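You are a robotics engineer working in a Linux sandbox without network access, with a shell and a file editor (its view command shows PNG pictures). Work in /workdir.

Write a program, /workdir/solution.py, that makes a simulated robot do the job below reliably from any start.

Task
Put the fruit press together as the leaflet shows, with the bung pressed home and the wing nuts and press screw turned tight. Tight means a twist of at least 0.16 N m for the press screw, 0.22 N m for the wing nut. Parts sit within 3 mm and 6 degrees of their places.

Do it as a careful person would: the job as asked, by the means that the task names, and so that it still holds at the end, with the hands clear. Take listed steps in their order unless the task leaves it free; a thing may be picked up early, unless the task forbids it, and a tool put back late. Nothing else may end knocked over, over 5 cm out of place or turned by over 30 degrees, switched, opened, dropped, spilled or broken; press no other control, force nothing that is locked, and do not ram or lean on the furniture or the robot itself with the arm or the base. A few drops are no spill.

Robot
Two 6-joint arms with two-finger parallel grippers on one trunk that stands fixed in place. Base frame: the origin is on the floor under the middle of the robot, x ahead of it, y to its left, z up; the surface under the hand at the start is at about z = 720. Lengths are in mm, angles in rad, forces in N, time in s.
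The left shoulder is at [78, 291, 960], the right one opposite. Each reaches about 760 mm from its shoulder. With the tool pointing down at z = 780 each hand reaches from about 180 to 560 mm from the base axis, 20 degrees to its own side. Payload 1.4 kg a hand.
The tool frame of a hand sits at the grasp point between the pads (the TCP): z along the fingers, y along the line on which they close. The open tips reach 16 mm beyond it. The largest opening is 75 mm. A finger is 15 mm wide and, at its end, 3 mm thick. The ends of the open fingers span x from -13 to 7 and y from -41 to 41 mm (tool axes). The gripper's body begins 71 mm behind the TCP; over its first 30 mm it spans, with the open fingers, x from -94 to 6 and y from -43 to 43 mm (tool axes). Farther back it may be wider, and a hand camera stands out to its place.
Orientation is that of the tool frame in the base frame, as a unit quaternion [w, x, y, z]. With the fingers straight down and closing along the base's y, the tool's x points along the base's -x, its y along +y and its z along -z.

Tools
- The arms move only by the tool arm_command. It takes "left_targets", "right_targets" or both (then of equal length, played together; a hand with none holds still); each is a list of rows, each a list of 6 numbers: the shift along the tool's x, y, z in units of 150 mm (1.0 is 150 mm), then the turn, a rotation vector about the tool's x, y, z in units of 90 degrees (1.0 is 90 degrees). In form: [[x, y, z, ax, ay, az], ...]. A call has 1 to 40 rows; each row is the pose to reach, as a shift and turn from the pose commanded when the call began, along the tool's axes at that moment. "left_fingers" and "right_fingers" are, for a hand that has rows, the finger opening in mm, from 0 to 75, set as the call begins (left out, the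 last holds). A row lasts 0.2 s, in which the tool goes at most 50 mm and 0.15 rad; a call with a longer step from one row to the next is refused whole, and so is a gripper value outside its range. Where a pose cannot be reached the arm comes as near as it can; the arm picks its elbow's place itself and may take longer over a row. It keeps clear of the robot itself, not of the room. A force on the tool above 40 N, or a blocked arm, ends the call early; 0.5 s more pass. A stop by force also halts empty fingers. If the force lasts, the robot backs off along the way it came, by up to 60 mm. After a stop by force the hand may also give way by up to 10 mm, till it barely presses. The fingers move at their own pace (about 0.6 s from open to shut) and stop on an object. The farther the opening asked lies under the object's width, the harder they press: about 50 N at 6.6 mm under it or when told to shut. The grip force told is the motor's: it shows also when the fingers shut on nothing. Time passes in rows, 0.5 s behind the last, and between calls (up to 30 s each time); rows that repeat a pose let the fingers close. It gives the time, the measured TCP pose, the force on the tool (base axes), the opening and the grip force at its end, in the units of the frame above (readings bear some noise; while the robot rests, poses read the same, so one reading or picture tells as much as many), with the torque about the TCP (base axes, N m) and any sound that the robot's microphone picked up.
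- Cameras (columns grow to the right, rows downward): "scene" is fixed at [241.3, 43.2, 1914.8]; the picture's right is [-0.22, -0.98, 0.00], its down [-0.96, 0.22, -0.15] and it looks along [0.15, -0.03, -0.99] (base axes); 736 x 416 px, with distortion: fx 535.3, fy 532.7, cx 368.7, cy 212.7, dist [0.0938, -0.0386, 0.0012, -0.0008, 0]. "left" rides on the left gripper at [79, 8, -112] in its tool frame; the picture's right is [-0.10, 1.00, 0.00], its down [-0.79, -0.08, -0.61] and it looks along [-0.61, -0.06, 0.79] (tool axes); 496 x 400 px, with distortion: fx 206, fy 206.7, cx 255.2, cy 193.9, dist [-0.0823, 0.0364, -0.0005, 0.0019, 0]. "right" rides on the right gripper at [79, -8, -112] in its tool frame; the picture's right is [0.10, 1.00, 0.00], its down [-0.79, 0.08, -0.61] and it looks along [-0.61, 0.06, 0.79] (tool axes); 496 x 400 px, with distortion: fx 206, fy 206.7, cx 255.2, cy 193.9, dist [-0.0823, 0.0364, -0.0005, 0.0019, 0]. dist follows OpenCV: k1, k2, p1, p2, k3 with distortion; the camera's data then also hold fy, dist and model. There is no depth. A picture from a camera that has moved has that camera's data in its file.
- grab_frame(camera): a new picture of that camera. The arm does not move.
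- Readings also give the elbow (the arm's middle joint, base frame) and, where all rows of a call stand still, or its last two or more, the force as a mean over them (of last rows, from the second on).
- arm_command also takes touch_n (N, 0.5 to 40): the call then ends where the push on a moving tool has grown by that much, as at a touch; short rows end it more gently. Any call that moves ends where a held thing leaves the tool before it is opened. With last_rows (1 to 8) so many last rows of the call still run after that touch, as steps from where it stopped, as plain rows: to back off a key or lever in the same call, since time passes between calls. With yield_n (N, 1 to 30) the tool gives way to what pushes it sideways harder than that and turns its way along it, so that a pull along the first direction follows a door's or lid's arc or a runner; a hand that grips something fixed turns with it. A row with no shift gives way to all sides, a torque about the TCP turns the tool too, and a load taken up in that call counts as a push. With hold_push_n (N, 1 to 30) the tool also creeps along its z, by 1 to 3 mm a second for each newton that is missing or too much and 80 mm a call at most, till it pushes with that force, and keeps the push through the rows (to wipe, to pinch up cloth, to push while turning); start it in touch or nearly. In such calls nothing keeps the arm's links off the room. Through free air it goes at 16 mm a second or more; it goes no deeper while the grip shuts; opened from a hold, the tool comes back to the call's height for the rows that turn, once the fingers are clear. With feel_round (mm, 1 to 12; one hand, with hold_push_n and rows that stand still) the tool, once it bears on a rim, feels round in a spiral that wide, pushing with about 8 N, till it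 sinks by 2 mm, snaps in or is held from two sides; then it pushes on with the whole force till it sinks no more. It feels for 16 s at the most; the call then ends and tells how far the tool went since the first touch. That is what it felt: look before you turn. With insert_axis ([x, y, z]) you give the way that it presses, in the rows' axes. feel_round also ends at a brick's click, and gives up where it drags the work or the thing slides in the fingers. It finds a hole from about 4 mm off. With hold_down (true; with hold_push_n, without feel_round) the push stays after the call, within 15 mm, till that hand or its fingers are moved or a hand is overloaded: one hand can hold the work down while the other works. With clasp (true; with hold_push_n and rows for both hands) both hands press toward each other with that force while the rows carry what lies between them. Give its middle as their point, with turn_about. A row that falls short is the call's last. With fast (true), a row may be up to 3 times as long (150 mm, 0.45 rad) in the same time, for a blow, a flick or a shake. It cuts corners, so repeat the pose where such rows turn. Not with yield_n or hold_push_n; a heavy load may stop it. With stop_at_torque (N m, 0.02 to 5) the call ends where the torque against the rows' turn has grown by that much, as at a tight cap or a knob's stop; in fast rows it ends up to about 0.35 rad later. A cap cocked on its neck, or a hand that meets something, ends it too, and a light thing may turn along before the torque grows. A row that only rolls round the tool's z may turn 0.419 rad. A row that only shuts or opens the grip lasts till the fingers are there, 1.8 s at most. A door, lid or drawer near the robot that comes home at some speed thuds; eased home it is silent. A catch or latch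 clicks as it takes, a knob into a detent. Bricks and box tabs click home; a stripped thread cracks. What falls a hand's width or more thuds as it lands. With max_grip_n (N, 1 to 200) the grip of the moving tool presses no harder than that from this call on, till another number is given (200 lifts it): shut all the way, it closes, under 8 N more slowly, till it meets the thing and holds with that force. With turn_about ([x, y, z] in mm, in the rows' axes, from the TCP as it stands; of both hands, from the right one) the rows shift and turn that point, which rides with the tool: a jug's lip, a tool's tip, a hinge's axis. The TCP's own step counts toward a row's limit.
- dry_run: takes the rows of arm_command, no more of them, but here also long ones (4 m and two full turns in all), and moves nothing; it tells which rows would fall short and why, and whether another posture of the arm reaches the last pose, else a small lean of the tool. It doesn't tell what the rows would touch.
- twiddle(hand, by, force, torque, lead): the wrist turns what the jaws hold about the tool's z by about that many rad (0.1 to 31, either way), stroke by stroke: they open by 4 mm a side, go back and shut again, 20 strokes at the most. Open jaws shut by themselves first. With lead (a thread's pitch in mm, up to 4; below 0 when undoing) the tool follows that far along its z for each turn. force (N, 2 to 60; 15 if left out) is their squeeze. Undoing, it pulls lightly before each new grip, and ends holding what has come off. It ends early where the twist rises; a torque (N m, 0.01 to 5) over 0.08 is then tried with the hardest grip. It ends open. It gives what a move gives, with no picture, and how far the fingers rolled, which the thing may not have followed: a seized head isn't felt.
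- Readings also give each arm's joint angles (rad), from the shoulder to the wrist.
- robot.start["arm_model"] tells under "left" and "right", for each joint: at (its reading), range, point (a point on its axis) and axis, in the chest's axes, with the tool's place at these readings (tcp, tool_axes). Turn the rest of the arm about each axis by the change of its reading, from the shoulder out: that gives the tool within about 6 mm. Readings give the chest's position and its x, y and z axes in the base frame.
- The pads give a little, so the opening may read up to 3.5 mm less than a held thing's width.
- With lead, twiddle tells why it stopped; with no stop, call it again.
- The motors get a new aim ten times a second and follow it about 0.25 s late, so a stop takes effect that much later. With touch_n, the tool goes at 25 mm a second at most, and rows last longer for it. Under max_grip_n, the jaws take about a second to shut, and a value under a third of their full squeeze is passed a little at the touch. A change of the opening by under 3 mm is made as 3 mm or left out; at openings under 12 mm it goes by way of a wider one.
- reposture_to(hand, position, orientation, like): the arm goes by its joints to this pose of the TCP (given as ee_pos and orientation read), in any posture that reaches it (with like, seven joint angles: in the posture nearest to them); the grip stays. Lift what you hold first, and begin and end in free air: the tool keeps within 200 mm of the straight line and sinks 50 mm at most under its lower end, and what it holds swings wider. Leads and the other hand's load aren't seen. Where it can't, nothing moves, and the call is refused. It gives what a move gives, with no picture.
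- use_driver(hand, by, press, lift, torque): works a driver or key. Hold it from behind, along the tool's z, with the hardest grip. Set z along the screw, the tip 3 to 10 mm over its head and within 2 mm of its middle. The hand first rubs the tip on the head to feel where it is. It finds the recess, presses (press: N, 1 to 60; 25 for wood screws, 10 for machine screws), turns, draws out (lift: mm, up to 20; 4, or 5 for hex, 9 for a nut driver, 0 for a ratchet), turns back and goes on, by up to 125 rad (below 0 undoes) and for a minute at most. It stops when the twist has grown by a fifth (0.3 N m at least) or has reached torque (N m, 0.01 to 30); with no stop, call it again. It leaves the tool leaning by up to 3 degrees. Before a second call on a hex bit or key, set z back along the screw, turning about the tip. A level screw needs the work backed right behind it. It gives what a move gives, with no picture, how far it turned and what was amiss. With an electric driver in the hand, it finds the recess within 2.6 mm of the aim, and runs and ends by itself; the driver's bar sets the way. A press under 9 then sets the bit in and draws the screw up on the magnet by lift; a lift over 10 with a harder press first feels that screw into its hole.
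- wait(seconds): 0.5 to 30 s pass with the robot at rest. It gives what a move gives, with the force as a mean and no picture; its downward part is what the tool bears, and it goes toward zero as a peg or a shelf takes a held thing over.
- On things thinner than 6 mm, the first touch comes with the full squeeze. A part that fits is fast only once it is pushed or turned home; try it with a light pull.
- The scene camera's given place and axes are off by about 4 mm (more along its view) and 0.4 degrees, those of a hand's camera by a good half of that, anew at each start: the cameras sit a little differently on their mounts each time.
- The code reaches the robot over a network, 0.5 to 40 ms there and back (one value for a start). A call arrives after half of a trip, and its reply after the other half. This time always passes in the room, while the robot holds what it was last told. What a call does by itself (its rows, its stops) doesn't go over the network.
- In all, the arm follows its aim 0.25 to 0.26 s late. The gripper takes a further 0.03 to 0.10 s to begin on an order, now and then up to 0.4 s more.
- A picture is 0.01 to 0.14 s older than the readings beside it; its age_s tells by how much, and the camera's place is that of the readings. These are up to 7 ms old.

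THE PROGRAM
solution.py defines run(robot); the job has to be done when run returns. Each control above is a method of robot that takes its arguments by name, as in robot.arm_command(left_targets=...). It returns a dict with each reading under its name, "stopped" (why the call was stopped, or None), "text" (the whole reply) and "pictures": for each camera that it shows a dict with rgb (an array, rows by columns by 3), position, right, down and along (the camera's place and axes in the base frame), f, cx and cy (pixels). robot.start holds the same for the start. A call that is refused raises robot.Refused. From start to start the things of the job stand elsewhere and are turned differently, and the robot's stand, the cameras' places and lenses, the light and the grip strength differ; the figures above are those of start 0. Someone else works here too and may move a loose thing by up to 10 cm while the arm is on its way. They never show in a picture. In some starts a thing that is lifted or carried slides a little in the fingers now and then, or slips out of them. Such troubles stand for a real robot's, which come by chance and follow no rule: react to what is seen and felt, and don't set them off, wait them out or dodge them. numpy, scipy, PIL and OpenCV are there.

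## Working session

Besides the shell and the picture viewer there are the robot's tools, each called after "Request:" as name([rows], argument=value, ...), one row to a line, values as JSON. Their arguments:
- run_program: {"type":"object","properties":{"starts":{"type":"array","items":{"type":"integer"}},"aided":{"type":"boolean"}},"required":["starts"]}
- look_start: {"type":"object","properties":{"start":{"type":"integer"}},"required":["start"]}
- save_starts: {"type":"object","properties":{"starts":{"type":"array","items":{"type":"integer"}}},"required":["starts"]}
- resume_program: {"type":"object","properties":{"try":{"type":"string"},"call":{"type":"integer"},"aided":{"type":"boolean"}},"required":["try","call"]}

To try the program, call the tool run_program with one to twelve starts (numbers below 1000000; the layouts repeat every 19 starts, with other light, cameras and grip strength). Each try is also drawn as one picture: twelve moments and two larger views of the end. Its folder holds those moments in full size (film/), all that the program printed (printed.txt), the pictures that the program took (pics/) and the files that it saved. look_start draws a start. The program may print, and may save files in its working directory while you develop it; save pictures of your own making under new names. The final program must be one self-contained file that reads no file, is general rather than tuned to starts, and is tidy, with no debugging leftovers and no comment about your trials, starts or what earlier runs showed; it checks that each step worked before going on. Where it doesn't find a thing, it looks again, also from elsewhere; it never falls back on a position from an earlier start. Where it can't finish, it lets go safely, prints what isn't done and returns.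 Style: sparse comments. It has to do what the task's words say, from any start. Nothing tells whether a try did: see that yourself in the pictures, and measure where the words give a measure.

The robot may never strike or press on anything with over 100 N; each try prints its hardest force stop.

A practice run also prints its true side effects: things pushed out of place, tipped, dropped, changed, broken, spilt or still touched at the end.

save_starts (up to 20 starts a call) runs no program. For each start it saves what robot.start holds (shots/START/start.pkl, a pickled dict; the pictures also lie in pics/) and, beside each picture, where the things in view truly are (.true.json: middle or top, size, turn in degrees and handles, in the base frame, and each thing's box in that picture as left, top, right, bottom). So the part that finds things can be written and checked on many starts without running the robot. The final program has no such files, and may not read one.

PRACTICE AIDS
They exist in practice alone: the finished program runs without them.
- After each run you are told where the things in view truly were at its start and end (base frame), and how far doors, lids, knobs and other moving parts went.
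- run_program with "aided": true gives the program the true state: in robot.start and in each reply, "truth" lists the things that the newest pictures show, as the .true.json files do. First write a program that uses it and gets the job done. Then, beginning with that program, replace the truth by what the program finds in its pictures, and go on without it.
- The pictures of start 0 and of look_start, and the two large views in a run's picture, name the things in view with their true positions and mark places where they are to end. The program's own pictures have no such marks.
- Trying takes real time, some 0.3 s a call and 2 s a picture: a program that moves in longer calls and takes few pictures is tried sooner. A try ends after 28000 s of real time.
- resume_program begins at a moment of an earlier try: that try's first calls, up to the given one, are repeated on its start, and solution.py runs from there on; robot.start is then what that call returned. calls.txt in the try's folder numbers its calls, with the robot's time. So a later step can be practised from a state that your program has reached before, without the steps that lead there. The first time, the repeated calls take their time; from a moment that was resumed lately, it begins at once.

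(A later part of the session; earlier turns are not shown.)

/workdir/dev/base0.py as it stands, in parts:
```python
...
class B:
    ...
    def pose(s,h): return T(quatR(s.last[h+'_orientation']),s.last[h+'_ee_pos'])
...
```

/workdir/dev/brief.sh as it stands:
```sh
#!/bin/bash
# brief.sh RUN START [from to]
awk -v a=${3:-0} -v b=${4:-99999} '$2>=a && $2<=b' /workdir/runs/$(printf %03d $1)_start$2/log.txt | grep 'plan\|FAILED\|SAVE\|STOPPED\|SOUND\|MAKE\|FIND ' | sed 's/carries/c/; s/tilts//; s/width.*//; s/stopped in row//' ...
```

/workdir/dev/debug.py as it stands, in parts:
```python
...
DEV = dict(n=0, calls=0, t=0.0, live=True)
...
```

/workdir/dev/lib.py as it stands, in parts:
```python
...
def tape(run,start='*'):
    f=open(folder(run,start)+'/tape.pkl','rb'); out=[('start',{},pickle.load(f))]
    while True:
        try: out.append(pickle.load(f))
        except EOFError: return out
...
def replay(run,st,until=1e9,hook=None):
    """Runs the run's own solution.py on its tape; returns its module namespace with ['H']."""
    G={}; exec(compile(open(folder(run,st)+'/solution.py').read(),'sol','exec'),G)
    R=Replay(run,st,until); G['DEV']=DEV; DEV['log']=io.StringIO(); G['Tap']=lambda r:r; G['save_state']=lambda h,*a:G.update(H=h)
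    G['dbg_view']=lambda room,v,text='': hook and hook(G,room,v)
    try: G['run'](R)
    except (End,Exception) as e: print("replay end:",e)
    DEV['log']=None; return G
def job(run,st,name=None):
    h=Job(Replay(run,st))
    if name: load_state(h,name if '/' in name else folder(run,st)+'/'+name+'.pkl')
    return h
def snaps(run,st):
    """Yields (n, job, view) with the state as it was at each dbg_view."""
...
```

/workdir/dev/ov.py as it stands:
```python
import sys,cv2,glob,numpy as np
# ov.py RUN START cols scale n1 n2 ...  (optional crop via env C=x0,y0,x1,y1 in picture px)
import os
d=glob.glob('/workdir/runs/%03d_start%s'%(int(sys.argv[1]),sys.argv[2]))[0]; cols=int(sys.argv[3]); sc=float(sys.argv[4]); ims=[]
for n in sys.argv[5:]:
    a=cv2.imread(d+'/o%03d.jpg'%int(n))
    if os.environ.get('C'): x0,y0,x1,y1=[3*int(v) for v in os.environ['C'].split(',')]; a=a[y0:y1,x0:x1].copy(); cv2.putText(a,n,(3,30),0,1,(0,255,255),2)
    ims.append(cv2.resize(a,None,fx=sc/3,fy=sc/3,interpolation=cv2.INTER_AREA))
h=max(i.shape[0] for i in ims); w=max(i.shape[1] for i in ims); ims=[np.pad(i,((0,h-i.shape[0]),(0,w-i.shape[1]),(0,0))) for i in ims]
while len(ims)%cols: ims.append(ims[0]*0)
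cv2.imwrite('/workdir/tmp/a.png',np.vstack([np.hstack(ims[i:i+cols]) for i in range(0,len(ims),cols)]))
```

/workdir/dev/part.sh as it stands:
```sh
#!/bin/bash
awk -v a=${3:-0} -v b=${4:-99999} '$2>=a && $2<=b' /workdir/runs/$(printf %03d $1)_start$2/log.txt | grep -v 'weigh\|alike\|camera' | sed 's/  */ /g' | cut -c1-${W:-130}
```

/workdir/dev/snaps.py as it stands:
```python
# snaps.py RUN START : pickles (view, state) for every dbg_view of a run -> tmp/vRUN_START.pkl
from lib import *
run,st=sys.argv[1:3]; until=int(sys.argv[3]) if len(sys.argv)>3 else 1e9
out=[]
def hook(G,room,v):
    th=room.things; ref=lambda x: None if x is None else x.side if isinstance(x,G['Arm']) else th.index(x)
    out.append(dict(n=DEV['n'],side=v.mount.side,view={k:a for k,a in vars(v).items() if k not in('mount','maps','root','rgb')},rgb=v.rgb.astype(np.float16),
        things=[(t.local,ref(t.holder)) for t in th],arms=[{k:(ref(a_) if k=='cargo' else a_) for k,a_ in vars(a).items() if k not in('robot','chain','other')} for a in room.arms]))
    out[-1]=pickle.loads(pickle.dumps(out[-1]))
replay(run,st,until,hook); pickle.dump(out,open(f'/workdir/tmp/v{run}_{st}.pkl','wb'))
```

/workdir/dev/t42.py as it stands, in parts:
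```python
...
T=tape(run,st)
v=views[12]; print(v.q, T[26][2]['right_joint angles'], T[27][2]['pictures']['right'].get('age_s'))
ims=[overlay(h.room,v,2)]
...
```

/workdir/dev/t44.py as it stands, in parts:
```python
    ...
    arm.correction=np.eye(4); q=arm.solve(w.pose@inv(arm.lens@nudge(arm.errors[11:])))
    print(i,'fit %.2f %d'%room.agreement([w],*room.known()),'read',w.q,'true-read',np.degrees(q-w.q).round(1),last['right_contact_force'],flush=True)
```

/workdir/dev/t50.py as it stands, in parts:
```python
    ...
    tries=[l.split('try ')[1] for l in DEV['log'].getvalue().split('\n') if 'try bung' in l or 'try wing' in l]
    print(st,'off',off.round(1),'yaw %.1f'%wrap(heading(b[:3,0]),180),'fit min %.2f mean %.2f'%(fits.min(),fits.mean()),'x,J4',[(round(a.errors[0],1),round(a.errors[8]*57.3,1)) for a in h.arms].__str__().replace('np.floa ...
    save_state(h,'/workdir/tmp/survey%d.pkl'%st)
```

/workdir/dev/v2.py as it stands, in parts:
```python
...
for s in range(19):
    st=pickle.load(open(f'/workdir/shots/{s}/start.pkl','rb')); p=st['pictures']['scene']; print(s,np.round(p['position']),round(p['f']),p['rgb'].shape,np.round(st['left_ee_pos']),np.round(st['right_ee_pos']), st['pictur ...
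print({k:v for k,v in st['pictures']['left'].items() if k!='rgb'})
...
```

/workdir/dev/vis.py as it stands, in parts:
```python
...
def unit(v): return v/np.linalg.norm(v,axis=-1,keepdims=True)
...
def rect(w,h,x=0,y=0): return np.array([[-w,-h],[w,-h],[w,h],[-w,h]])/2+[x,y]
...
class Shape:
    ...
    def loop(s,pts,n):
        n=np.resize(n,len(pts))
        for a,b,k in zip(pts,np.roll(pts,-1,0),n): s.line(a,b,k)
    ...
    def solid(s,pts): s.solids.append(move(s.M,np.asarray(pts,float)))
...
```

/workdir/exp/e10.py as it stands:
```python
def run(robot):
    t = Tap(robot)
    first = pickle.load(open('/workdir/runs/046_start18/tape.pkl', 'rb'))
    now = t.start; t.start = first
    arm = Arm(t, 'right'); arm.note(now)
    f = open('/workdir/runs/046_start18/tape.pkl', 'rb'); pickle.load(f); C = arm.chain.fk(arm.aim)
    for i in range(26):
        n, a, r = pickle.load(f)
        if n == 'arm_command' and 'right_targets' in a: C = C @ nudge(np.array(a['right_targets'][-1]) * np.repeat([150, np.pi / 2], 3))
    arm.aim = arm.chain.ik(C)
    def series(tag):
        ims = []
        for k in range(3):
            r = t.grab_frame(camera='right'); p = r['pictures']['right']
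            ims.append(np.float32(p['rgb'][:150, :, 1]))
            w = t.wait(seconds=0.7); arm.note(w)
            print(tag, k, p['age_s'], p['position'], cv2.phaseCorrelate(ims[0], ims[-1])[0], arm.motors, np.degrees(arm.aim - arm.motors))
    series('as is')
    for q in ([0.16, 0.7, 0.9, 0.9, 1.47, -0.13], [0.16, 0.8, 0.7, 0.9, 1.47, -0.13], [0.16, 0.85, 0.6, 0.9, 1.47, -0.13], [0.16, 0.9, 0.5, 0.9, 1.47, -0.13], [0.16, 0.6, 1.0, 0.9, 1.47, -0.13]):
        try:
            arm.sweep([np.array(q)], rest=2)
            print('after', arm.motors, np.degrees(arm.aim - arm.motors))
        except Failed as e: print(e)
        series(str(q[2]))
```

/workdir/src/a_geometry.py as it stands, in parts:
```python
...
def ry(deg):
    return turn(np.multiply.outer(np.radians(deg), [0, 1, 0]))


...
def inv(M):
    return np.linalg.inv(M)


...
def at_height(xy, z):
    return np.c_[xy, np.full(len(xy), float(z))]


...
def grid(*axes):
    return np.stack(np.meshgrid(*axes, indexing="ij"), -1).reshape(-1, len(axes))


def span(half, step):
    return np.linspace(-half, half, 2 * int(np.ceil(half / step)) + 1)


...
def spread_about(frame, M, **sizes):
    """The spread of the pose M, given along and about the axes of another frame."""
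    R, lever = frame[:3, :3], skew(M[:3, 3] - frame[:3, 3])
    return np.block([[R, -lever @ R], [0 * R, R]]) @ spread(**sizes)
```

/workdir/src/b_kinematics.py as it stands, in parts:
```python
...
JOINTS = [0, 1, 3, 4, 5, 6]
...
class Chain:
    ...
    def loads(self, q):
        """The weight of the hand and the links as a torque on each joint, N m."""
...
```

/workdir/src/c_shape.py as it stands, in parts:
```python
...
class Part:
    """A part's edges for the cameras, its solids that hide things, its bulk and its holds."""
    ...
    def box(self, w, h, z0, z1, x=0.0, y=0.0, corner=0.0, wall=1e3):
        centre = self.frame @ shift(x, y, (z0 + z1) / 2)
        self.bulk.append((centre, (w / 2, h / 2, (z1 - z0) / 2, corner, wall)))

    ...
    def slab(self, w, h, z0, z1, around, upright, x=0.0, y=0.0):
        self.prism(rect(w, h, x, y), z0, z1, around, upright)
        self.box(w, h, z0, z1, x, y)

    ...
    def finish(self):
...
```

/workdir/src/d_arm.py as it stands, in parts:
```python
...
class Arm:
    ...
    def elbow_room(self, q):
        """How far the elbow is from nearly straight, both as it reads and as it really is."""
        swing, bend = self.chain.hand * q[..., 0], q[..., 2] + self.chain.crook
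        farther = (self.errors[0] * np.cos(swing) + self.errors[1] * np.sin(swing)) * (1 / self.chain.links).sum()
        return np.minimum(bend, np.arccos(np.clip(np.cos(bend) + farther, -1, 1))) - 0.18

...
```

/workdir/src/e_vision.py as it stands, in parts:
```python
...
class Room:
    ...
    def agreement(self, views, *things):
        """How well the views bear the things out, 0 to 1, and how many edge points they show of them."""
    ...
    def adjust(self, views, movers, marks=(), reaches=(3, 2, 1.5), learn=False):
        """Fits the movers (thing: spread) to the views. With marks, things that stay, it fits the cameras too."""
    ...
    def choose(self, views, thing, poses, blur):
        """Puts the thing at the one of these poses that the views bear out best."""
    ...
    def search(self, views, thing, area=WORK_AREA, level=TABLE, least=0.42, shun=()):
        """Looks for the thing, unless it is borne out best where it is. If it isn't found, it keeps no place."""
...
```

View /workdir/tmp/a.png

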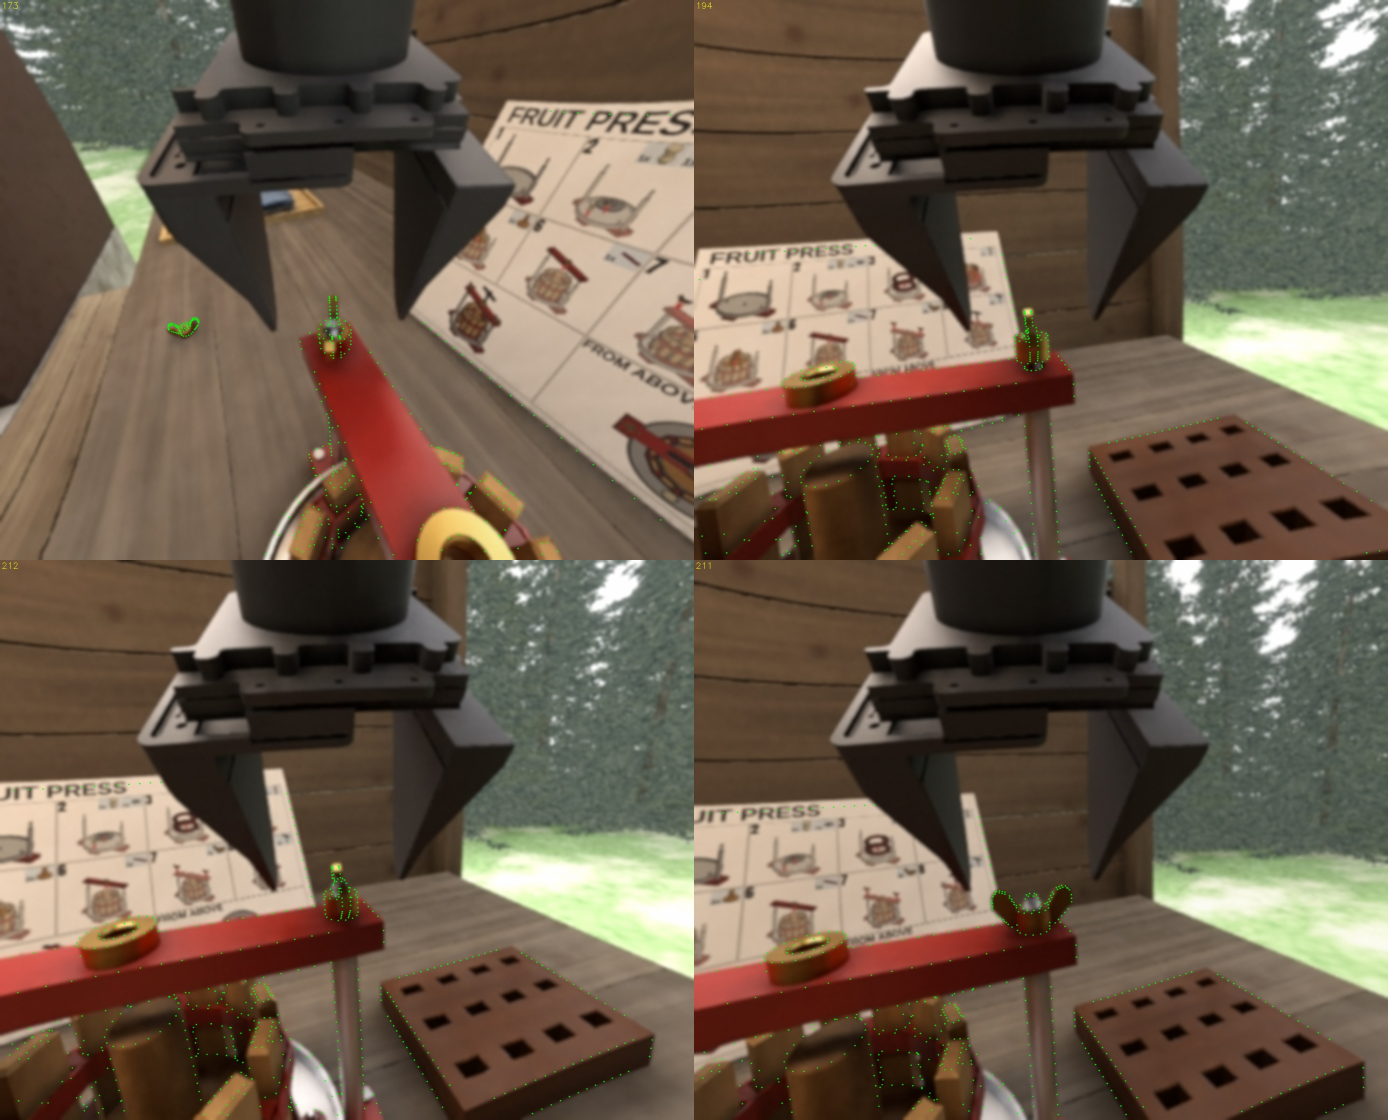

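```bash
cd /workdir/dev; ls -la ../runs/055_start20/tape.pkl; cat > t70.py <<'EOF'
from lib import *
T=tape(55,20); h=job(55,20,'s11'); a=h.right
print(np.degrees(a.chain.limits).T, a.errors[:3])
for i in range(439,460):
    n,k,r=T[i]
    q=np.array(r['right_joint angles'])[JOINTS]
    rows=k.get('right_targets')
    print(i,n,len(rows or []),np.degrees(q).round(1),np.array(r['right_ee_pos']), 'room %.2f'%a.elbow_room(q), np.array(r['right_contact_force']), (np.array(rows[-1])*np.repeat([150,90],3)).round(1) if rows else '')
EOF
python3 t70.py
```

```text
-rw-r--r-- 1 agent agent 61115757 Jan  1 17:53 ../runs/055_start20/tape.pkl
[[-148.   -88.     2.   -88.     2.  -118. ]
 [  69.9  118.   175.    88.   178.   118. ]] [-5.49  2.38 -1.01]
439 arm_command 12 [  2.3  40.3  56.3  84.1  74.4 -85. ] [ 493.3 -279.9  946.5] room 0.56 [-3.9  0.7 -2.4] [ -33.8    4.3 -119.5   -1.3    0.3    0.1]
440 arm_command 19 [24.2 54.8 31.3 80.  92.6 11.4] [508.5 -96.8 945.4] room 0.13 [-2.2 -1.5  0.6] [-179.7  -11.3   51.2   21.9   -1.6   72.4]Traceback (most recent call last):
  File "/workdir/dev/t70.py", line 6, in <module>
    q=np.array(r['right_joint angles'])[JOINTS]
               ~^^^^^^^^^^^^^^^^^^^^^^
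KeyError: 'right_joint angles'
```

```bash
cd /workdir/dev; sed -i "s/^    n,k,r=T\[i\]/    n,k,r=T[i]\n    if n=='grab_frame': continue/" t70.py; python3 t70.py | cut -c1-170; grep -n 'camera' ../runs/055_start20/log.txt | awk '$2>720 && $2<745'; cat ../src/b_kinematics.py
```

```text
[[-148.   -88.     2.   -88.     2.  -118. ]
 [  69.9  118.   175.    88.   178.   118. ]] [-5.49  2.38 -1.01]
439 arm_command 12 [  2.3  40.3  56.3  84.1  74.4 -85. ] [ 493.3 -279.9  946.5] room 0.56 [-3.9  0.7 -2.4] [ -33.8    4.3 -119.5   -1.3    0.3    0.1]
440 arm_command 19 [24.2 54.8 31.3 80.  92.6 11.4] [508.5 -96.8 945.4] room 0.13 [-2.2 -1.5  0.6] [-179.7  -11.3   51.2   21.9   -1.6   72.4]
442 arm_command 5 [24.3 56.2 34.9 77.1 91.8 11.8] [507.3 -94.2 917.8] room 0.19 [0.2 0.2 1.4] [16.   4.2 32.4 -0.7  4.4  0.1]
444 arm_command 3 [24.2 62.2 22.8 85.1 91.3 11.7] [506.  -94.4 919.7] room -0.02 [-1.  -0.5 -0.2] [ 2.4 -2.1 -6.2  0.2  2.4 -0.1]
445 arm_command 3 [24.1 65.8 17.5 84.7 91.9 11.8] [519.5 -90.4 912.3] room -0.11 [-1.6 -0.9  0.7] [-22.4  -0.2   4.7   0.3  -5.2   0.1]
446 arm_command 3 [24.1 66.  17.9 82.3 91.7 11.8] [527.7 -86.3 909.2] room -0.11 [-2.  -0.4  9.3] [-3.1  5.2 26.8 -1.4 -0.4 -0. ]
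447 arm_command 3 [24.1 66.  18.  82.2 91.7 11.8] [527.9 -86.5 909.3] room -0.11 [-0.6 -0.7  7.3] [-1.6  0.2 -4.  -0.2 -0.5 -0. ]
449 arm_command 5 [23.9 60.8 25.3 80.5 91.5 11.7] [519.5 -91.2 921.8] room 0.02 [ 0.3 -0.5 -1.5] [  1.1  -4.2 -56.2  -0.1  -1.6  -0.1]
450 arm_command 3 [24.  65.7 17.8 85.6 91.6 11.7] [515.7 -92.9 911.5] room -0.11 [-0.4 -0.7  0.8] [15.8 -1.6 32.7  1.2  5.5 -0.1]
451 arm_command 3 [24.  65.4 16.  86.4 91.6 11.7] [516.6 -92.2 921.3] room -0.14 [-1.1 -0.5  0.3] [-3.4  0.6 -8.8 -0.1 -1.3  0.1]
452 arm_command 3 [24.  64.1 18.7 88.2 91.7 11.7] [504.  -97.9 921.2] room -0.09 [ 2.5  0.8 -0.2] [ 10.4  -2.5 -17.6   0.4   1.4  -0. ]
453 arm_command 3 [24.  65.6 17.2 87.1 91.7 11.7] [511.3 -95.  914.6] room -0.12 [-0.6 -0.8  0. ] [-6.   1.3 23.9  0.1  0.1 -0.8]
455 arm_command 3 [24.  64.6 20.4 82.7 91.5 11.6] [520.9 -89.8 910.5] room -0.06 [-0.3 -0.8 11.1] [-17.3   6.7  29.7  -1.4  -3.4   0.5]
456 arm_command 3 [24.  65.3 18.  82.1 91.2 11.9] [528.4 -85.2 914.8] room -0.11 [-1.4 -1.3 -1.3] [ -3.9   1.4 -26.4  -0.3  -1.4   1.1]
457 arm_command 3 [24.1 66.2 17.4 81.8 91.5 11.9] [530.2 -84.9 909.6] room -0.12 [-1.1 -0.5  9.6] [ 3.  -4.4 24.6  1.5  0.9 -0.3]
458 arm_command 3 [24.  63.4 23.2 78.6 91.4 11.8] [530.2 -85.  909.3] room -0.01 [-0.3  0.3 12. ] [ 3.8  0.4  8.6 -0.1  1.1 -0.2]
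459 arm_command 7 [23.9 57.  26.7 82.9 91.4 11.7] [508.4 -96.2 946.7] room 0.05 [3.6 1.7 0.4] [  9.4  -9.1 -88.2  -0.4  -1.5  -0.4]
430:441/92 724   camera [ 0.12 -0.08 -1.25] [-0.05  0.06 -0.  ] 467.51 473.01 basket cage[493.4 -40.5 746.5 yaw 89.8 slant 0.0]
433:443/93 726   camera [-0.02 -0.04 -1.34] [-0.11  0.06 -0.1 ] 477.36 477.36 basket cage[493.4 -40.5 746.5 yaw 89.8 slant 0.0]
440:448/94 730   camera [ 0.02  0.2  -0.95] [-0.07  0.06 -0.06] 426.86 426.86 basket cage[493.4 -40.5 746.5 yaw 89.8 slant 0.0]
444:454/95 737   camera [ 2.1  -0.09 -0.85] [-0.18 -0.   -0.06] 339.81 465.37 basket cage[493.4 -40.5 746.5 yaw 89.8 slant 0.0]


# ---------------------------------------------------------------- kinematics

JOINTS = [0, 1, 3, 4, 5, 6]
SWING_ACROSS = 1.22
UPRIGHT = np.array([0, 0, 0, 0, np.pi / 2, 0])


class Chain:
    """The arm's joints as the controller knows them."""

    def __init__(self, start, side):
        model = start["arm_model"][side]
        chest = np.round(start["chest position"], -1)
        self.zero = np.array(model["at"])[JOINTS]
        self.limits = np.array(model["range"])[JOINTS]
        self.limits[0, 1] = min(self.limits[0, 1], SWING_ACROSS)
        self.points = np.array(model["point"])[JOINTS] + chest
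        self.axes = unit(np.array(model["axis"])[JOINTS])
        R = Rotation.from_matrix(np.array(model["tool_axes"]).T).as_matrix()
        self.tool = pose(R, np.array(model["tcp"]) + chest)
        self.cross = skew(self.axes)
        self.cross2 = self.cross @ self.cross
        tool, points, axes = self.frames(UPRIGHT)
        self.shoulder = np.r_[points[0, :2], points[1, 2]]
        self.hand = np.sign(axes[0, 2])
        self.lead = points[1, 0] - points[0, 0]
        self.links = np.linalg.norm(np.diff(points[1:4], axis=0), axis=1)
        self.crook = np.arctan2(*(points[3] - points[2])[::2])
        self.neck = points[4, 2] - points[3, 2]
        self.wrist = np.array([points[3, 0] - tool[0, 3], 0, points[4, 2] - tool[2, 3], 1])

    def frames(self, q):
        """Tool pose, joint points and joint axes, for any stack of joint readings."""
        d = (np.asarray(q) - self.zero)[..., None, None]
        steps = np.eye(3) + np.sin(d) * self.cross + (1 - np.cos(d)) * self.cross2
        R, p = np.broadcast_to(np.eye(3), steps.shape[:-3] + (3, 3)), 0.0
        points, axes = [], []
        for j in range(6):
            points.append(R @ self.points[j] + p)
            axes.append(R @ self.axes[j])
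            R = R @ steps[..., j, :, :]
            p = points[-1] - R @ self.points[j]
        return pose(R, p) @ self.tool, np.stack(points, -2), np.stack(axes, -2)

    def fk(self, q):
        return self.frames(q)[0]

    def jacobian(self, q, point=None):
        M, points, axes = self.frames(q)
        point = M[..., :3, 3] if point is None else point
        lever = np.cross(axes, point[..., None, :] - points)
        return np.swapaxes(np.concatenate([lever, axes], -1), -1, -2)

    def ik(self, goals):
        """Joint angles for a stack of tool poses; out of reach, the elbow is bent the wrong way."""
        wx, wy, wz = np.moveaxis((goals @ self.wrist)[..., :3] - self.shoulder, -1, 0)
        swing = np.arctan2(wy, wx)
        c, s = np.cos(swing)[..., None], np.sin(swing)[..., None]
        out = c * goals[..., 0, :3] + s * goals[..., 1, :3]
        side = c * goals[..., 1, :3] - s * goals[..., 0, :3]
        pitch = np.arctan2(-out[..., 2], -goals[..., 2, 2]) + np.pi
        r = np.hypot(wx, wy) - self.lead - self.neck * np.sin(pitch)
        h = wz - self.neck * np.cos(pitch)
        a, b = self.links
        fold = (r * r + h * h - a * a - b * b) / (2 * a * b)
        bend = np.arccos(np.clip(fold, -1, 1))
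        lift = np.arctan2(r, h) - np.arctan2(b * np.sin(bend), a + b * np.cos(bend))
        elbow = bend - self.crook - np.maximum(fold - 1, 0)
        yaw = np.pi / 2 - self.hand * np.arcsin(np.clip(side[..., 2], -1, 1))
        roll = self.hand * np.arctan2(side[..., 0], side[..., 1])
        return np.stack([self.hand * swing, lift, elbow, pitch - lift - elbow, yaw, roll], -1)

    def loads(self, q):
        """The weight of the hand and the links as a torque on each joint, N m."""
        M, points, axes = self.frames(q)
        shoulder, elbow, wrist = (points[..., j, :] for j in (1, 2, 3))
        masses = ((0.35, (M @ (-44, 0, -165, 1))[..., :3], 6), (0.6, (M @ (-40, 0, -95, 1))[..., :3], 6),
                  (0.4, wrist, 3), (0.9, (elbow + wrist) / 2, 3), (1.3, (shoulder + elbow) / 2, 2))
        return sum(-9.81e-3 * kg * np.cross(axes, centre[..., None, :] - points)[..., 2] * (np.arange(6) < joints)
                   for kg, centre, joints in masses)
```

```bash
cd /workdir/dev; ./brief.sh 55 25 480 590;  W=150 ./part.sh 55 25 520 630 | grep -v 'plan' | head -60; python3 ov.py 55 25 3 1.0 68 69 70 71 73 75
```

```text
275/59 485 SAVE 8 staves
275/59 485 plan stave 4.73 c 1 right  (hd -0 tilt 45) (hd -15 tilt 45) 
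298/64 524 SAVE 9 staves
298/64 524 plan stave 3.64 c 1 right  (hd 90 tilt 25) (hd 75 tilt 25) 
323/69 585 FAILED the stave doesn't go in
324/69 587 plan stave 3.41 c 1 right  (hd 74 tilt 28) (hd 74 tilt 29) 
297/64 522 PLACED stave[551.7 -5.1 745.8 yaw -15.3 slant 0.5] [-0.01 0.13 -0.1 0.32 0.33 -0.16] 0.69 36
297/64 522 PLACED stave[551.7 -5.2 750.7 yaw -15.0 slant 0.6] [0.04 0.01 4.75 0.27 0.51 0.12] 0.48 35
297/64 522 hits 167.38 158.77
298/64 524 SAVE 9 staves
298/64 524 SLOT 164.89
300/65 530 spot stave[498.0 -265.9 724.5 yaw 0.0 slant 0.1] 0.50 36 0.58
302/66 533 spot stave[497.9 -265.8 724.5 yaw 1.2 slant 0.2] 0.57 33 0.52
305/66 537 at grasp [-0.61 -0.46 0.16]
306/66 538 gap 9.10 10 [-0.9 -0.85 -0.04]
309/67 545 in hand [ 0.17 0.52 0.1 -0.06 0.05 0.06] 0.59 0.66 29
311/68 547 in hand [-0.46 0.55 -0.15 0.51 3.14 -0.75] 0.50 0.72 33
311/68 547 off [-2.31 6.42 -1.53]
313/69 549 in hand [-0.08 -0.28 0.02 -0.07 0.76 -0.22] 0.63 0.63 33
313/69 549 off [0.47 1.07 0.91]
314/69 550 settled [-0.01 0.29 0.58]
315/69 552 lower 53.42 [ 2.21 0.69 -61.81] [ 0.4 -1.1 9.7]
316/69 556 wiggle [ 1.51 1.4 -61.97] [-0.2 -1.7 4.9]
317/69 560 wiggle [ 0.98 0.94 -62.89] [ 1.5 -1.2 4.5]
318/69 564 wiggle [ 0.66 0.94 -63.44] [ 0.4 -0.3 4.5]
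319/69 569 wiggle [ 0.34 0.87 -63.59] [0.8 0.6 4.1]
320/69 573 wiggle [ -0.38 1. -63.66] [-0.5 -1. 2.8]
321/69 577 wiggle [ -0.49 0.91 -63.79] [0.9 0.8 2.7]
322/69 581 wiggle [ -1.38 0.68 -63.68] [ 2.1 -0.4 6.5]
323/69 585 wiggle [ -1.39 0.52 -63.47] [ 0.1 -1.4 4.4]
323/69 585 FAILED the stave doesn't go in
326/70 588 in hand [ 0.05 0.3 0.31 -0.19 -0.62 -0.16] 0.64 0.71 35
328/71 590 in hand [-0.19 -0.12 -0.01 -0.01 -0.2 -0.25] 0.67 0.67 32
328/71 590 off [-0.49 0.99 1.03]
331/71 594 settled [-0.13 0.42 -1.04]
332/71 596 lower 55.04 [ -0.64 0.8 -63.79] [ 0.3 -1.5 9.2]
333/71 600 wiggle [ -0.8 0.68 -63.79] [-0.7 -1.9 2.8]
334/71 604 wiggle [ -0.09 0.06 -63.01] [ 1.1 -1.1 4.1]
335/71 608 wiggle [ -0.26 -0.17 -62.87] [2.9 0.3 6.2]
336/71 612 wiggle [ -0.39 -0.18 -62.99] [-0.7 -1. 2.9]
337/71 616 wiggle [ -0.39 -0.17 -63.04] [-0.1 -0.5 2.1]
338/71 620 wiggle [ -0.48 -0.24 -63.78] [-0.3 -1.1 0.6]
339/71 625 wiggle [ -0.74 -0.44 -63.96] [1.9 0.3 4. ]
340/71 629 wiggle [ -0.4 -0.02 -62.98] [-1.5 -2.1 1.6]
340/71 629 FAILED the stave doesn't go in
```

View /workdir/tmp/a.png

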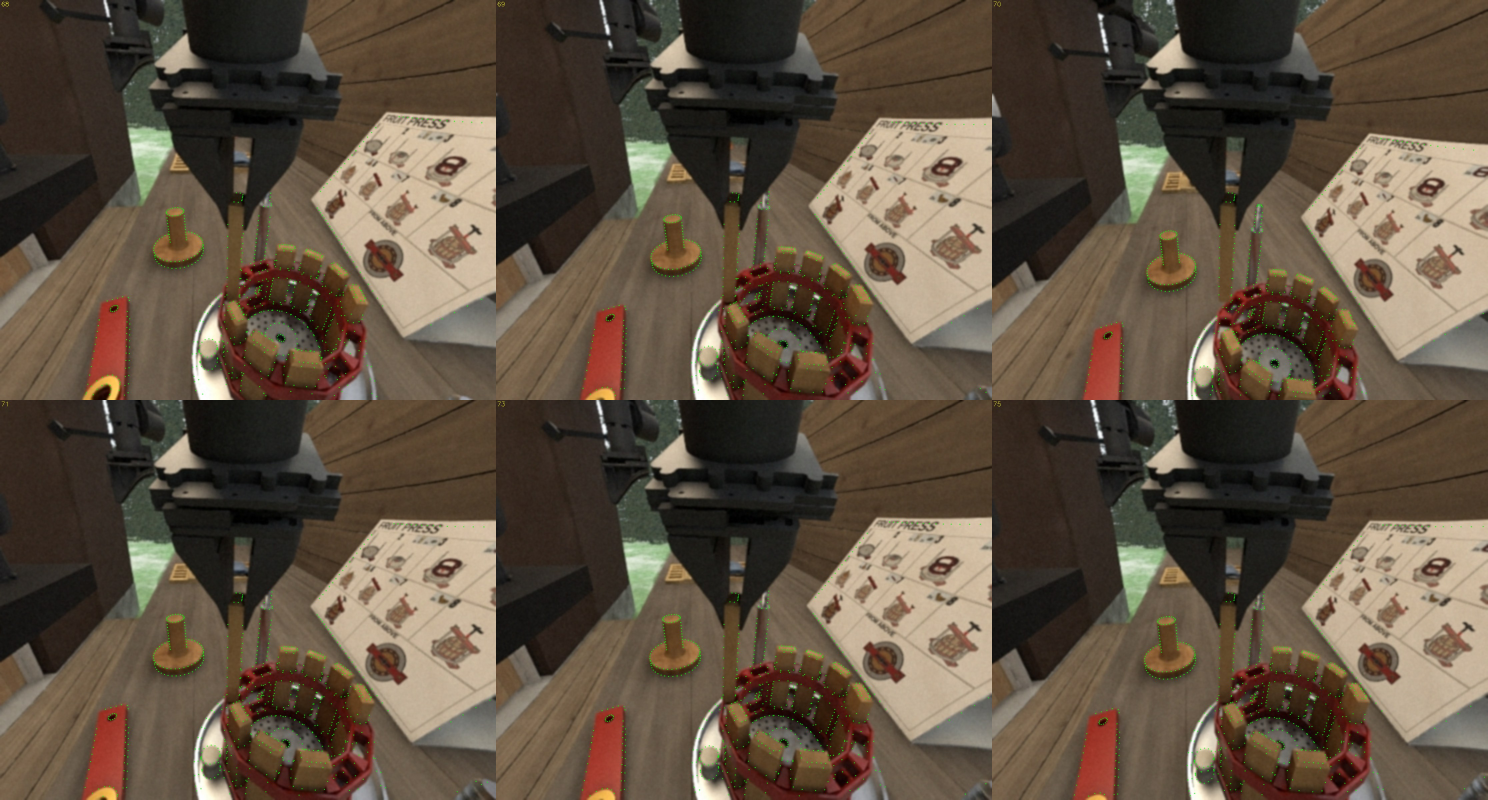

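```bash
cd /workdir/dev; C=200,180,300,340 python3 ov.py 55 25 5 3 67 68 69 70 74
```

```text
(no output)
```

View /workdir/tmp/a.png

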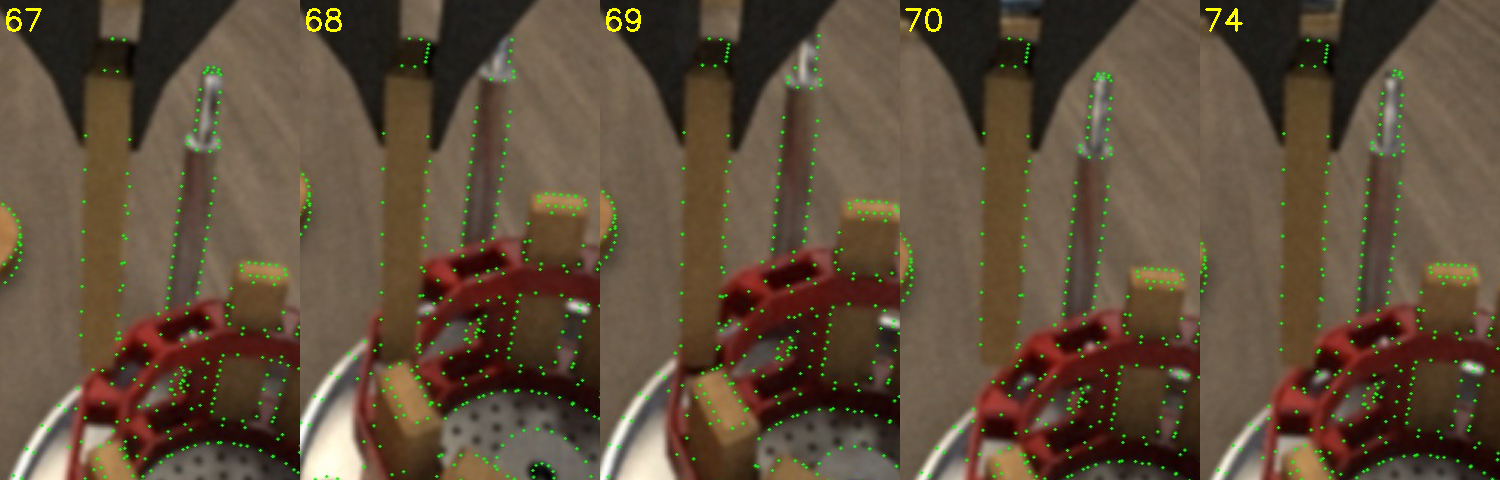

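```bash
cd /workdir/dev; cat > t71.py <<'EOF'
import re,glob,sys,numpy as np
for d in sorted(glob.glob('/workdir/runs/%s_*'%sys.argv[1])):
    out=[];cur=None
    for l in open(d+'/log.txt'):
        if ' plan ' in l:
            if cur and cur[1]: out.append(cur)
            cur=[re.search(r'width (\d+)',l).group(1),[],0] if 'plan stave' in l else None
        elif cur and 'in hand' in l: cur[1].append(float(re.findall(r'-?\d+\.?\d*',l.split('[')[1].split(']')[0])[4]))
        elif cur and 'wiggle' in l: cur[2]+=1
    print(d[-11:],' | '.join('%s:%.1f%s'%(w,sum(a),' w%d'%n if n else '') for w,a,n in out))
EOF
python3 t71.py '05[235]'; cat snaps.py
```

```text
052_start10 20:-0.6 w1 | 20:1.6 w5 | 20:-0.0 | 20:0.2 | 10:0.4 w1 | 10:0.9 | 10:0.3 w1 | 10:0.0 w2 | 10:0.1 | 10:0.1 | 20:0.1 | 10:1.2 w1 | 20:1.7 | 10:0.4
052_start11 20:0.0 | 20:2.0 w1 | 20:-0.5 | 20:1.3 w1 | 10:-2.0 w3 | 10:-0.3 | 10:-0.7 w1 | 10:0.4 | 10:-0.6 | 10:-2.5 w8 | 10:0.7 w8 | 10:1.1 w8 | 10:-0.8 w8 | 10:0.1 w8 | 10:1.1 w8 | 10:0.4 w8 | 10:0.9 w8 | 10:-0.7 w8 | 10:-0.4 w8 | 10:0.9 w8 | 10:0.3 w8 | 10:-1.5 w8 | 10:-0.5 w8
052_start15 20:1.1 | 20:0.2 | 20:0.5 | 20:-0.7 | 10:-1.9 w5 | 10:0.3 | 10:-0.4 | 10:-2.6 w8 | 11:-0.7 w8 | 11:-1.4 w8 | 11:5.4 w1 | 20:-0.2 | 10:-0.4 | 20:1.1 | 10:0.9 | 20:0.8 | 10:0.1 | 20:1.0 | 10:3.0 w1
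052_start16 20:0.0 w2 | 20:0.4 | 20:1.0 | 20:0.6 | 10:0.5 | 10:0.3 | 10:2.5 w2 | 10:-0.3 w1 | 20:1.2 | 10:0.8 | 20:0.7 | 10:1.2 w1 | 20:1.5 | 10:0.7 w1 | 20:0.9 | 10:-1.3
/052_start7 20:0.4 | 20:1.1 | 20:1.1 | 20:0.0 | 10:-0.3 w1 | 10:0.5 w1 | 10:0.5 w1 | 10:-0.4 w1 | 10:1.1 | 10:0.5 w1 | 10:1.2 w1 | 20:0.7 | 10:1.9 w1
/052_start9 20:0.2 | 20:0.2 | 20:0.5 | 20:-0.1 | 10:1.0 w2 | 10:-0.0 | 10:-1.4 | 10:0.3 | 20:0.5 | 20:0.8 | 10:0.3 | 20:0.4 | 20:0.7 | 10:1.5
/053_start0 20:1.3 w1 | 20:-0.2 w1 | 20:-0.6 w1 | 20:0.6 w1 | 10:-0.9 | 10:0.2 | 10:-0.1 | 10:0.0 | 10:0.8 | 20:0.2 | 10:-0.4 | 20:0.6 | 10:-0.1 w1 | 20:0.7 | 10:0.3 w1
053_start13 20:0.4 | 20:0.5 w1 | 20:0.1 | 20:0.9 | 10:-0.3 w2 | 10:1.1 w1 | 10:-0.4 w1 | 10:-2.3 w8 | 10:-0.7 w1 | 10:1.7 w1 | 20:0.3 | 10:-0.5 | 20:0.6 | 10:0.8 w1
053_start17 10:-0.7 | 10:0.1 | 20:-0.7 | 20:0.0 | 20:0.5 | 20:-0.2 w1 | 10:-0.5 | 10:0.9 | 10:-0.1 | 10:-1.3 w2 | 10:-0.1 | 10:1.1 w1 | 10:-0.4 | 20:0.4 | 10:0.5 w1
053_start18 20:0.4 w1 | 20:0.4 w1 | 20:0.8 | 10:4.3 w8 | 10:2.2 w8 | 11:-0.6 | 10:-0.0 | 10:0.3 | 20:-0.0 | 20:0.5 | 10:0.2 w1 | 20:0.6 | 10:0.0 w1 | 20:0.7 w1 | 10:0.3 | 20:0.7 | 10:0.5
/053_start4 20:-0.1 w1 | 20:0.6 | 20:0.0 w1 | 20:0.2 | 10:-0.6 w1 | 10:0.2 | 20:1.0 w1 | 20:0.2 | 20:0.9 | 10:0.8 w1 | 20:0.8 | 10:-0.4 w1 | 20:1.2 | 10:0.0 | 20:0.7 | 10:0.8
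/053_start5 20:0.3 | 20:0.6 | 20:0.1 | 20:0.9 w1 | 10:0.1 w1 | 10:0.8 w2 | 10:0.2 w1 | 10:3.7 w8 | 10:0.4 w1 | 10:0.1 w1 | 20:0.2 | 10:0.4 | 20:0.6 | 10:2.5
055_start20 20:0.7 | 20:0.5 | 20:0.7 | 20:-0.2 | 10:0.5 | 10:1.4 w1 | 20:0.8 w1 | 20:0.3 w1 | 20:-0.7 | 10:-5.4
055_start21 20:-0.0 | 20:0.2 | 20:0.6 w1 | 20:1.4 w2 | 10:0.1 w2 | 10:0.1 | 10:0.2 | 10:1.8 w1 | 10:0.0 w1 | 10:0.5 w1 | 10:-0.3 | 20:0.6 | 10:0.7 w2
055_start22 20:-1.0 | 20:0.0 | 20:0.2 | 20:1.2 | 10:-0.6 w1 | 10:-0.0 | 10:-0.7 | 10:-1.7 w4 | 10:-0.3 | 10:1.1 w2 | 20:0.9 | 10:-0.8 | 20:0.9 | 10:-0.7
055_start24 20:0.2 | 20:0.3 | 20:0.4 | 20:0.4 | 10:-0.9 | 10:-0.1 | 10:0.2 | 10:0.2 | 10:0.4 w1 | 20:1.4 | 10:0.7 | 20:0.8 | 10:-0.8 | 20:0.3 | 10:1.3
055_start25 20:0.5 | 20:0.6 | 20:0.6 | 20:-1.4 | 10:-0.7 | 10:-0.0 | 20:0.2 w1 | 10:4.0 w8 | 11:-0.8 w8 | 11:0.5 w8 | 11:0.7 w8
055_start27 20:-0.2 | 20:0.6 w1 | 20:-0.1 | 20:-0.3 | 10:0.1 | 10:-0.7 | 10:-0.7 w2 | 10:0.8 | 10:-0.2 | 20:0.5 | 10:1.2 | 20:0.3 | 10:1.1 | 20:0.2 | 10:0.3
# snaps.py RUN START : pickles (view, state) for every dbg_view of a run -> tmp/vRUN_START.pkl
from lib import *
run,st=sys.argv[1:3]; until=int(sys.argv[3]) if len(sys.argv)>3 else 1e9
out=[]
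def hook(G,room,v):
    th=room.things; ref=lambda x: None if x is None else x.side if isinstance(x,G['Arm']) else th.index(x)
    out.append(dict(n=DEV['n'],side=v.mount.side,view={k:a for k,a in vars(v).items() if k not in('mount','maps','root','rgb')},rgb=v.rgb.astype(np.float16),
        things=[(t.local,ref(t.holder)) for t in th],arms=[{k:(ref(a_) if k=='cargo' else a_) for k,a_ in vars(a).items() if k not in('robot','chain','other')} for a in room.arms]))
    out[-1]=pickle.loads(pickle.dumps(out[-1]))
replay(run,st,until,hook); pickle.dump(out,open(f'/workdir/tmp/v{run}_{st}.pkl','wb'))
```

```bash
cd /workdir/dev; cat > snaps2.py <<'EOF'
# like snaps.py, only views with a stave in the hand
from lib import *
run,st=sys.argv[1:3]; until=int(sys.argv[3]); out=[]
def hook(G,room,v):
    if not (getattr(v.mount,'cargo',None) and v.mount.cargo.part.name=='stave'): return
    th=room.things; ref=lambda x: None if x is None else x.side if isinstance(x,G['Arm']) else th.index(x)
    out.append(dict(n=DEV['n'],side=v.mount.side,view={k:a for k,a in vars(v).items() if k not in('mount','maps','root','rgb')},rgb=v.rgb.astype(np.float16),
        things=[(t.local,ref(t.holder)) for t in th],arms=[{k:(ref(a_) if k=='cargo' else a_) for k,a_ in vars(a).items() if k not in('robot','chain','other')} for a in room.arms]))
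    out[-1]=pickle.loads(pickle.dumps(out[-1]))
replay(run,st,until,hook); pickle.dump(out,open(f'/workdir/tmp/v{run}_{st}.pkl','wb')); print(st,len(out))
EOF
ls ../runs/055_start21/ | grep -v jpg | tr '\n' ' '; df -h /workdir | tail -1; time (for p in "20 22 25" "21 24 27"; do (for s in $p; do python3 snaps2.py 55 $s 530; done) & done; wait)
```

```text
calls.txt film film.png log.txt pics printed.txt s0.pkl s1.pkl s10.pkl s11.pkl s12.pkl s13.pkl s14.pkl s15.pkl s16.pkl s17.pkl s18.pkl s19.pkl s2.pkl s20.pkl s21.pkl s3.pkl s4.pkl s5.pkl s6.pkl s7.pkl s8.pkl s9.pkl solution.py survey.pkl tape.pkl /dev/vda        252G  5.2G   76G   7% /
replay end: Cannot cast ufunc 'subtract' output from dtype('float64') to dtype('int64') with casting rule 'same_kind'
20 23
replay end: until
21 28
replay end: until
22 29
replay end: until
24 30
replay end: Cannot cast ufunc 'subtract' output from dtype('float64') to dtype('int64') with casting rule 'same_kind'
25 24
replay end: until
27 34
real	5m41.419s
user	9m38.306s
sys	0m6.448s
```

```bash
cd /workdir/dev; cat > t72.py <<'EOF'
from lib import *
DEV['quiet']=True
dbg_view=lambda *a:None
def stave_with(n):
    stave = Part("stave", "wood", 180, 50)
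    stave.slab(10, 20, 2, 96, [0, 2], 8)
    for z0, z1, k in ((96, 98, 2), (2, 0, n)):
        stave.solid(rect(10, 20), z0, z1, rect(7, 17))
        stave.loop(at_height(rect(7, 17), z1), [k, 5 if k==2 else k+2])
    stave.box(7, 17, 0, 98)
    return stave.finish()
def inspect(h,arm,view,ay0=4,ay1=4,gain=1.15,mode=0):
    room, thing = h.room, arm.cargo
    before, results = thing.local, []
    drop, swing = grid(np.arange(-3, 14, 1.0), span(30, 1.5)).T
    down = unit(-arm.pose[2, :3] * [1, 0, 1])
    for slides,ay in ((None,ay0), (pose(ry(swing), np.outer(drop, down)),ay1)):
        thing.local = before if not mode or slides is None else results[0][2]
        if slides is not None:
            room.choose([view], thing, arm.pose @ slides @ thing.local, 1.0)
        room.adjust([view], {thing: spread_about(arm.pose, thing.pose, x=1.2 if ay>2 else .7, y=1, z=1.2 if ay>2 else .7, ax=1, ay=ay, az=1)})
        results.append((*room.agreement([view], thing), thing.local))
    fit, count, thing.local = results[int(results[1][0] > gain * results[0][0] + 3 / (results[0][1] + 1))]
VAR=eval(sys.argv[1]); parts={n:stave_with(n) for n in {v[0] for v in VAR}}
PERT=[(0,0),(0,3),(0,-3),(2,7),(2,-7),(6,14)]
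E={}
for st in (20,21,22,24,25,27):
    ref={}
    for n,h,v in snaps(55,st):
        arm=v.mount; t=arm.cargo; key=arm.held_at.tobytes(); ref.setdefault(key,t.local); R=ref[key]; old=t.part
        down = unit(-arm.pose[2, :3] * [1, 0, 1]); ahead=np.cross([0,1,0],down)
        for var in VAR:
            t.part=parts[var[0]]; row=[]
            for d,s in PERT:
                t.local=inv(pose(ry(s),d*down))@R; inspect(h,arm,v,*var[1:]); row.append((t.local-R)[:3,3]@ahead)
            E.setdefault((var,arm.held_gap<15),[]).append(row+[st,n])
        t.part=old
for k,e in sorted(E.items(),key=lambda a:a[0][1]):
    e=np.array(e); print(k,len(e),'>2.5mm:',(np.abs(e[:,:-2])>2.5).sum(0),'med',np.median(np.abs(e[:,:-2]),0), [(int(r[-2]),int(r[-1]),round(r[0],1)) for r in e if abs(r[0])>2.5][:7])
EOF
time (python3 t72.py '[(2,4,4),(6,4,4),(2,1,4)]' & python3 t72.py '[(6,1,4),(6,1,4,1.15,1),(6,1.5,4,1.15,1)]'; wait) 2>&1 | sed 's/np.float64//g'
```

```text
((6, 1, 4), False) 75 >2.5mm: [ 0 28 54 23 30 24] med [0.17 0.73 4.45 0.81 1.26 1.08] []
((6, 1, 4, 1.15, 1), False) 75 >2.5mm: [ 0 25 50 21 32 26] med [0.17 0.81 4.38 0.98 1.07 1.22] []
((6, 1.5, 4, 1.15, 1), False) 75 >2.5mm: [ 0 24 53 20 31 25] med [0.16 1.   4.24 0.92 1.08 1.04] []
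((6, 1, 4), True) 93 >2.5mm: [ 2 80 82 76 71 64] med [ 0.19  4.45  4.36 10.45 10.14  6.28] [(20, 95, (-6.8)), (25, 68, (4.6))]
((6, 1, 4, 1.15, 1), True) 93 >2.5mm: [ 1 82 83 75 73 64] med [ 0.19  4.42  4.36 10.44 10.28  6.87] [(25, 67, (10.1))]
((6, 1.5, 4, 1.15, 1), True) 93 >2.5mm: [ 2 77 77 77 74 63] med [ 0.22  4.12  3.97 10.21  9.97  7.06] [(25, 67, (10.1)), (25, 68, (5.0))]
((2, 4, 4), False) 75 >2.5mm: [ 1 12 48 34 37 25] med [0.18 0.41 4.08 2.18 1.94 1.05] [(25, 46, (2.7))]
((6, 4, 4), False) 75 >2.5mm: [ 0 11 46 22 35 24] med [0.18 0.36 3.79 0.79 1.85 1.08] []
((2, 1, 4), False) 75 >2.5mm: [ 1 47 63 25 30 24] med [0.19 3.93 4.58 0.91 1.2  1.05] [(25, 46, (2.7))]
((2, 4, 4), True) 93 >2.5mm: [ 6 54 58 90 87 84] med [ 0.2   3.01  3.05  9.21  9.28 17.52] [(20, 92, (-4.3)), (20, 93, (-4.0)), (20, 94, (-3.0)), (20, 95, (3.2)), (25, 68, (4.6)), (27, 109, (4.3))]
((6, 4, 4), True) 93 >2.5mm: [ 6 49 59 76 78 71] med [ 0.33  2.85  3.17  8.47  9.46 11.15] [(20, 92, (-4.3)), (20, 93, (-4.0)), (20, 94, (-3.0)), (20, 95, (3.2)), (25, 68, (4.6)), (27, 109, (4.3))]
((2, 1, 4), True) 93 >2.5mm: [ 2 93 90 88 77 76] med [ 0.09  4.6   4.46 10.69 10.62 19.93] [(20, 95, (-6.8)), (25, 68, (4.6))]
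real	2m47.584s
user	4m53.784s
sys	0m1.407s
```

```bash
cd /workdir/dev; cat > t73.py <<'EOF'
import re,glob,sys,numpy as np
for d in sorted(glob.glob('/workdir/runs/04[4-9]_*')+glob.glob('/workdir/runs/05*_*')):
    name=None; k=0
    try: L=open(d+'/log.txt').readlines()
    except: continue
    for i,l in enumerate(L):
        if ' plan ' in l: name=re.search(r'plan (\D+) ',l).group(1)+'/'+re.search(r'width (\d+)',l).group(1); k=0
        elif 'in hand' in l:
            v=np.array([float(x) for x in re.findall(r'-?\d+\.?\d*',l.split('[')[1].split(']')[0])]); k+=1
            if (np.linalg.norm(v[:3])>3.5 or abs(v[4])>3.5) and 'nut' not in name and 'bung' not in name: print(d[-11:],l.split()[0],name,k,v[[0,2,4]].round(1),l.split(']')[1].strip())
EOF
python3 t73.py | head -70
```

```text
044_start11 138/33 stave/20 1 [ 4.8  4.4 -2. ] 0.46 0.71 45
/044_start3 182/40 stave/21 2 [-1.3 -1.7  7.5] 0.53 0.80 42
/044_start3 321/65 stave/10 2 [ 1.6  5.8 13.5] 0.42 0.74 33
/044_start3 535/108 stave/11 1 [ 0.2 -0.2  3.5] 0.85 0.79 30
/046_start8 1479/233 press screw/21 7 [-1.4 -1.5  7.8] 0.25 0.38 58
/046_start8 1528/240 press screw/21 6 [ 0.6  0.7 10.4] 0.38 0.50 74
/048_start3 405/82 stave/20 1 [2.2 4.3 2.4] 0.65 0.88 43
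/048_start3 1058/181 press screw/21 5 [-2.  -1.6  4.6] 0.49 0.63 54
/048_start4 358/88 stave/11 3 [ 2.4  2.  24. ] 0.42 0.63 18
/048_start4 369/90 stave/11 2 [ -2.9  -0.8 -19.4] 0.66 0.89 26
/051_start2 622/129 cross beam/32 1 [-0.7  4.6 -1.5] 0.55 0.75 65
052_start10 667/128 press ram/29 3 [-0.6 -0.9  9.8] 0.28 0.51 36
052_start15 426/81 stave/11 1 [1.1 0.8 5.5] 0.55 0.54 33
052_start16 697/143 cross beam/32 1 [ 5.   5.8 -1.2] 0.26 0.86 88
/053_start0 114/26 basket cage/18 1 [ 1.1  3.5 -0. ] 0.27 0.46 267
055_start27 1140/203 press screw/21 2 [-2.5 -2.5  2.5] 0.40 0.51 57
```

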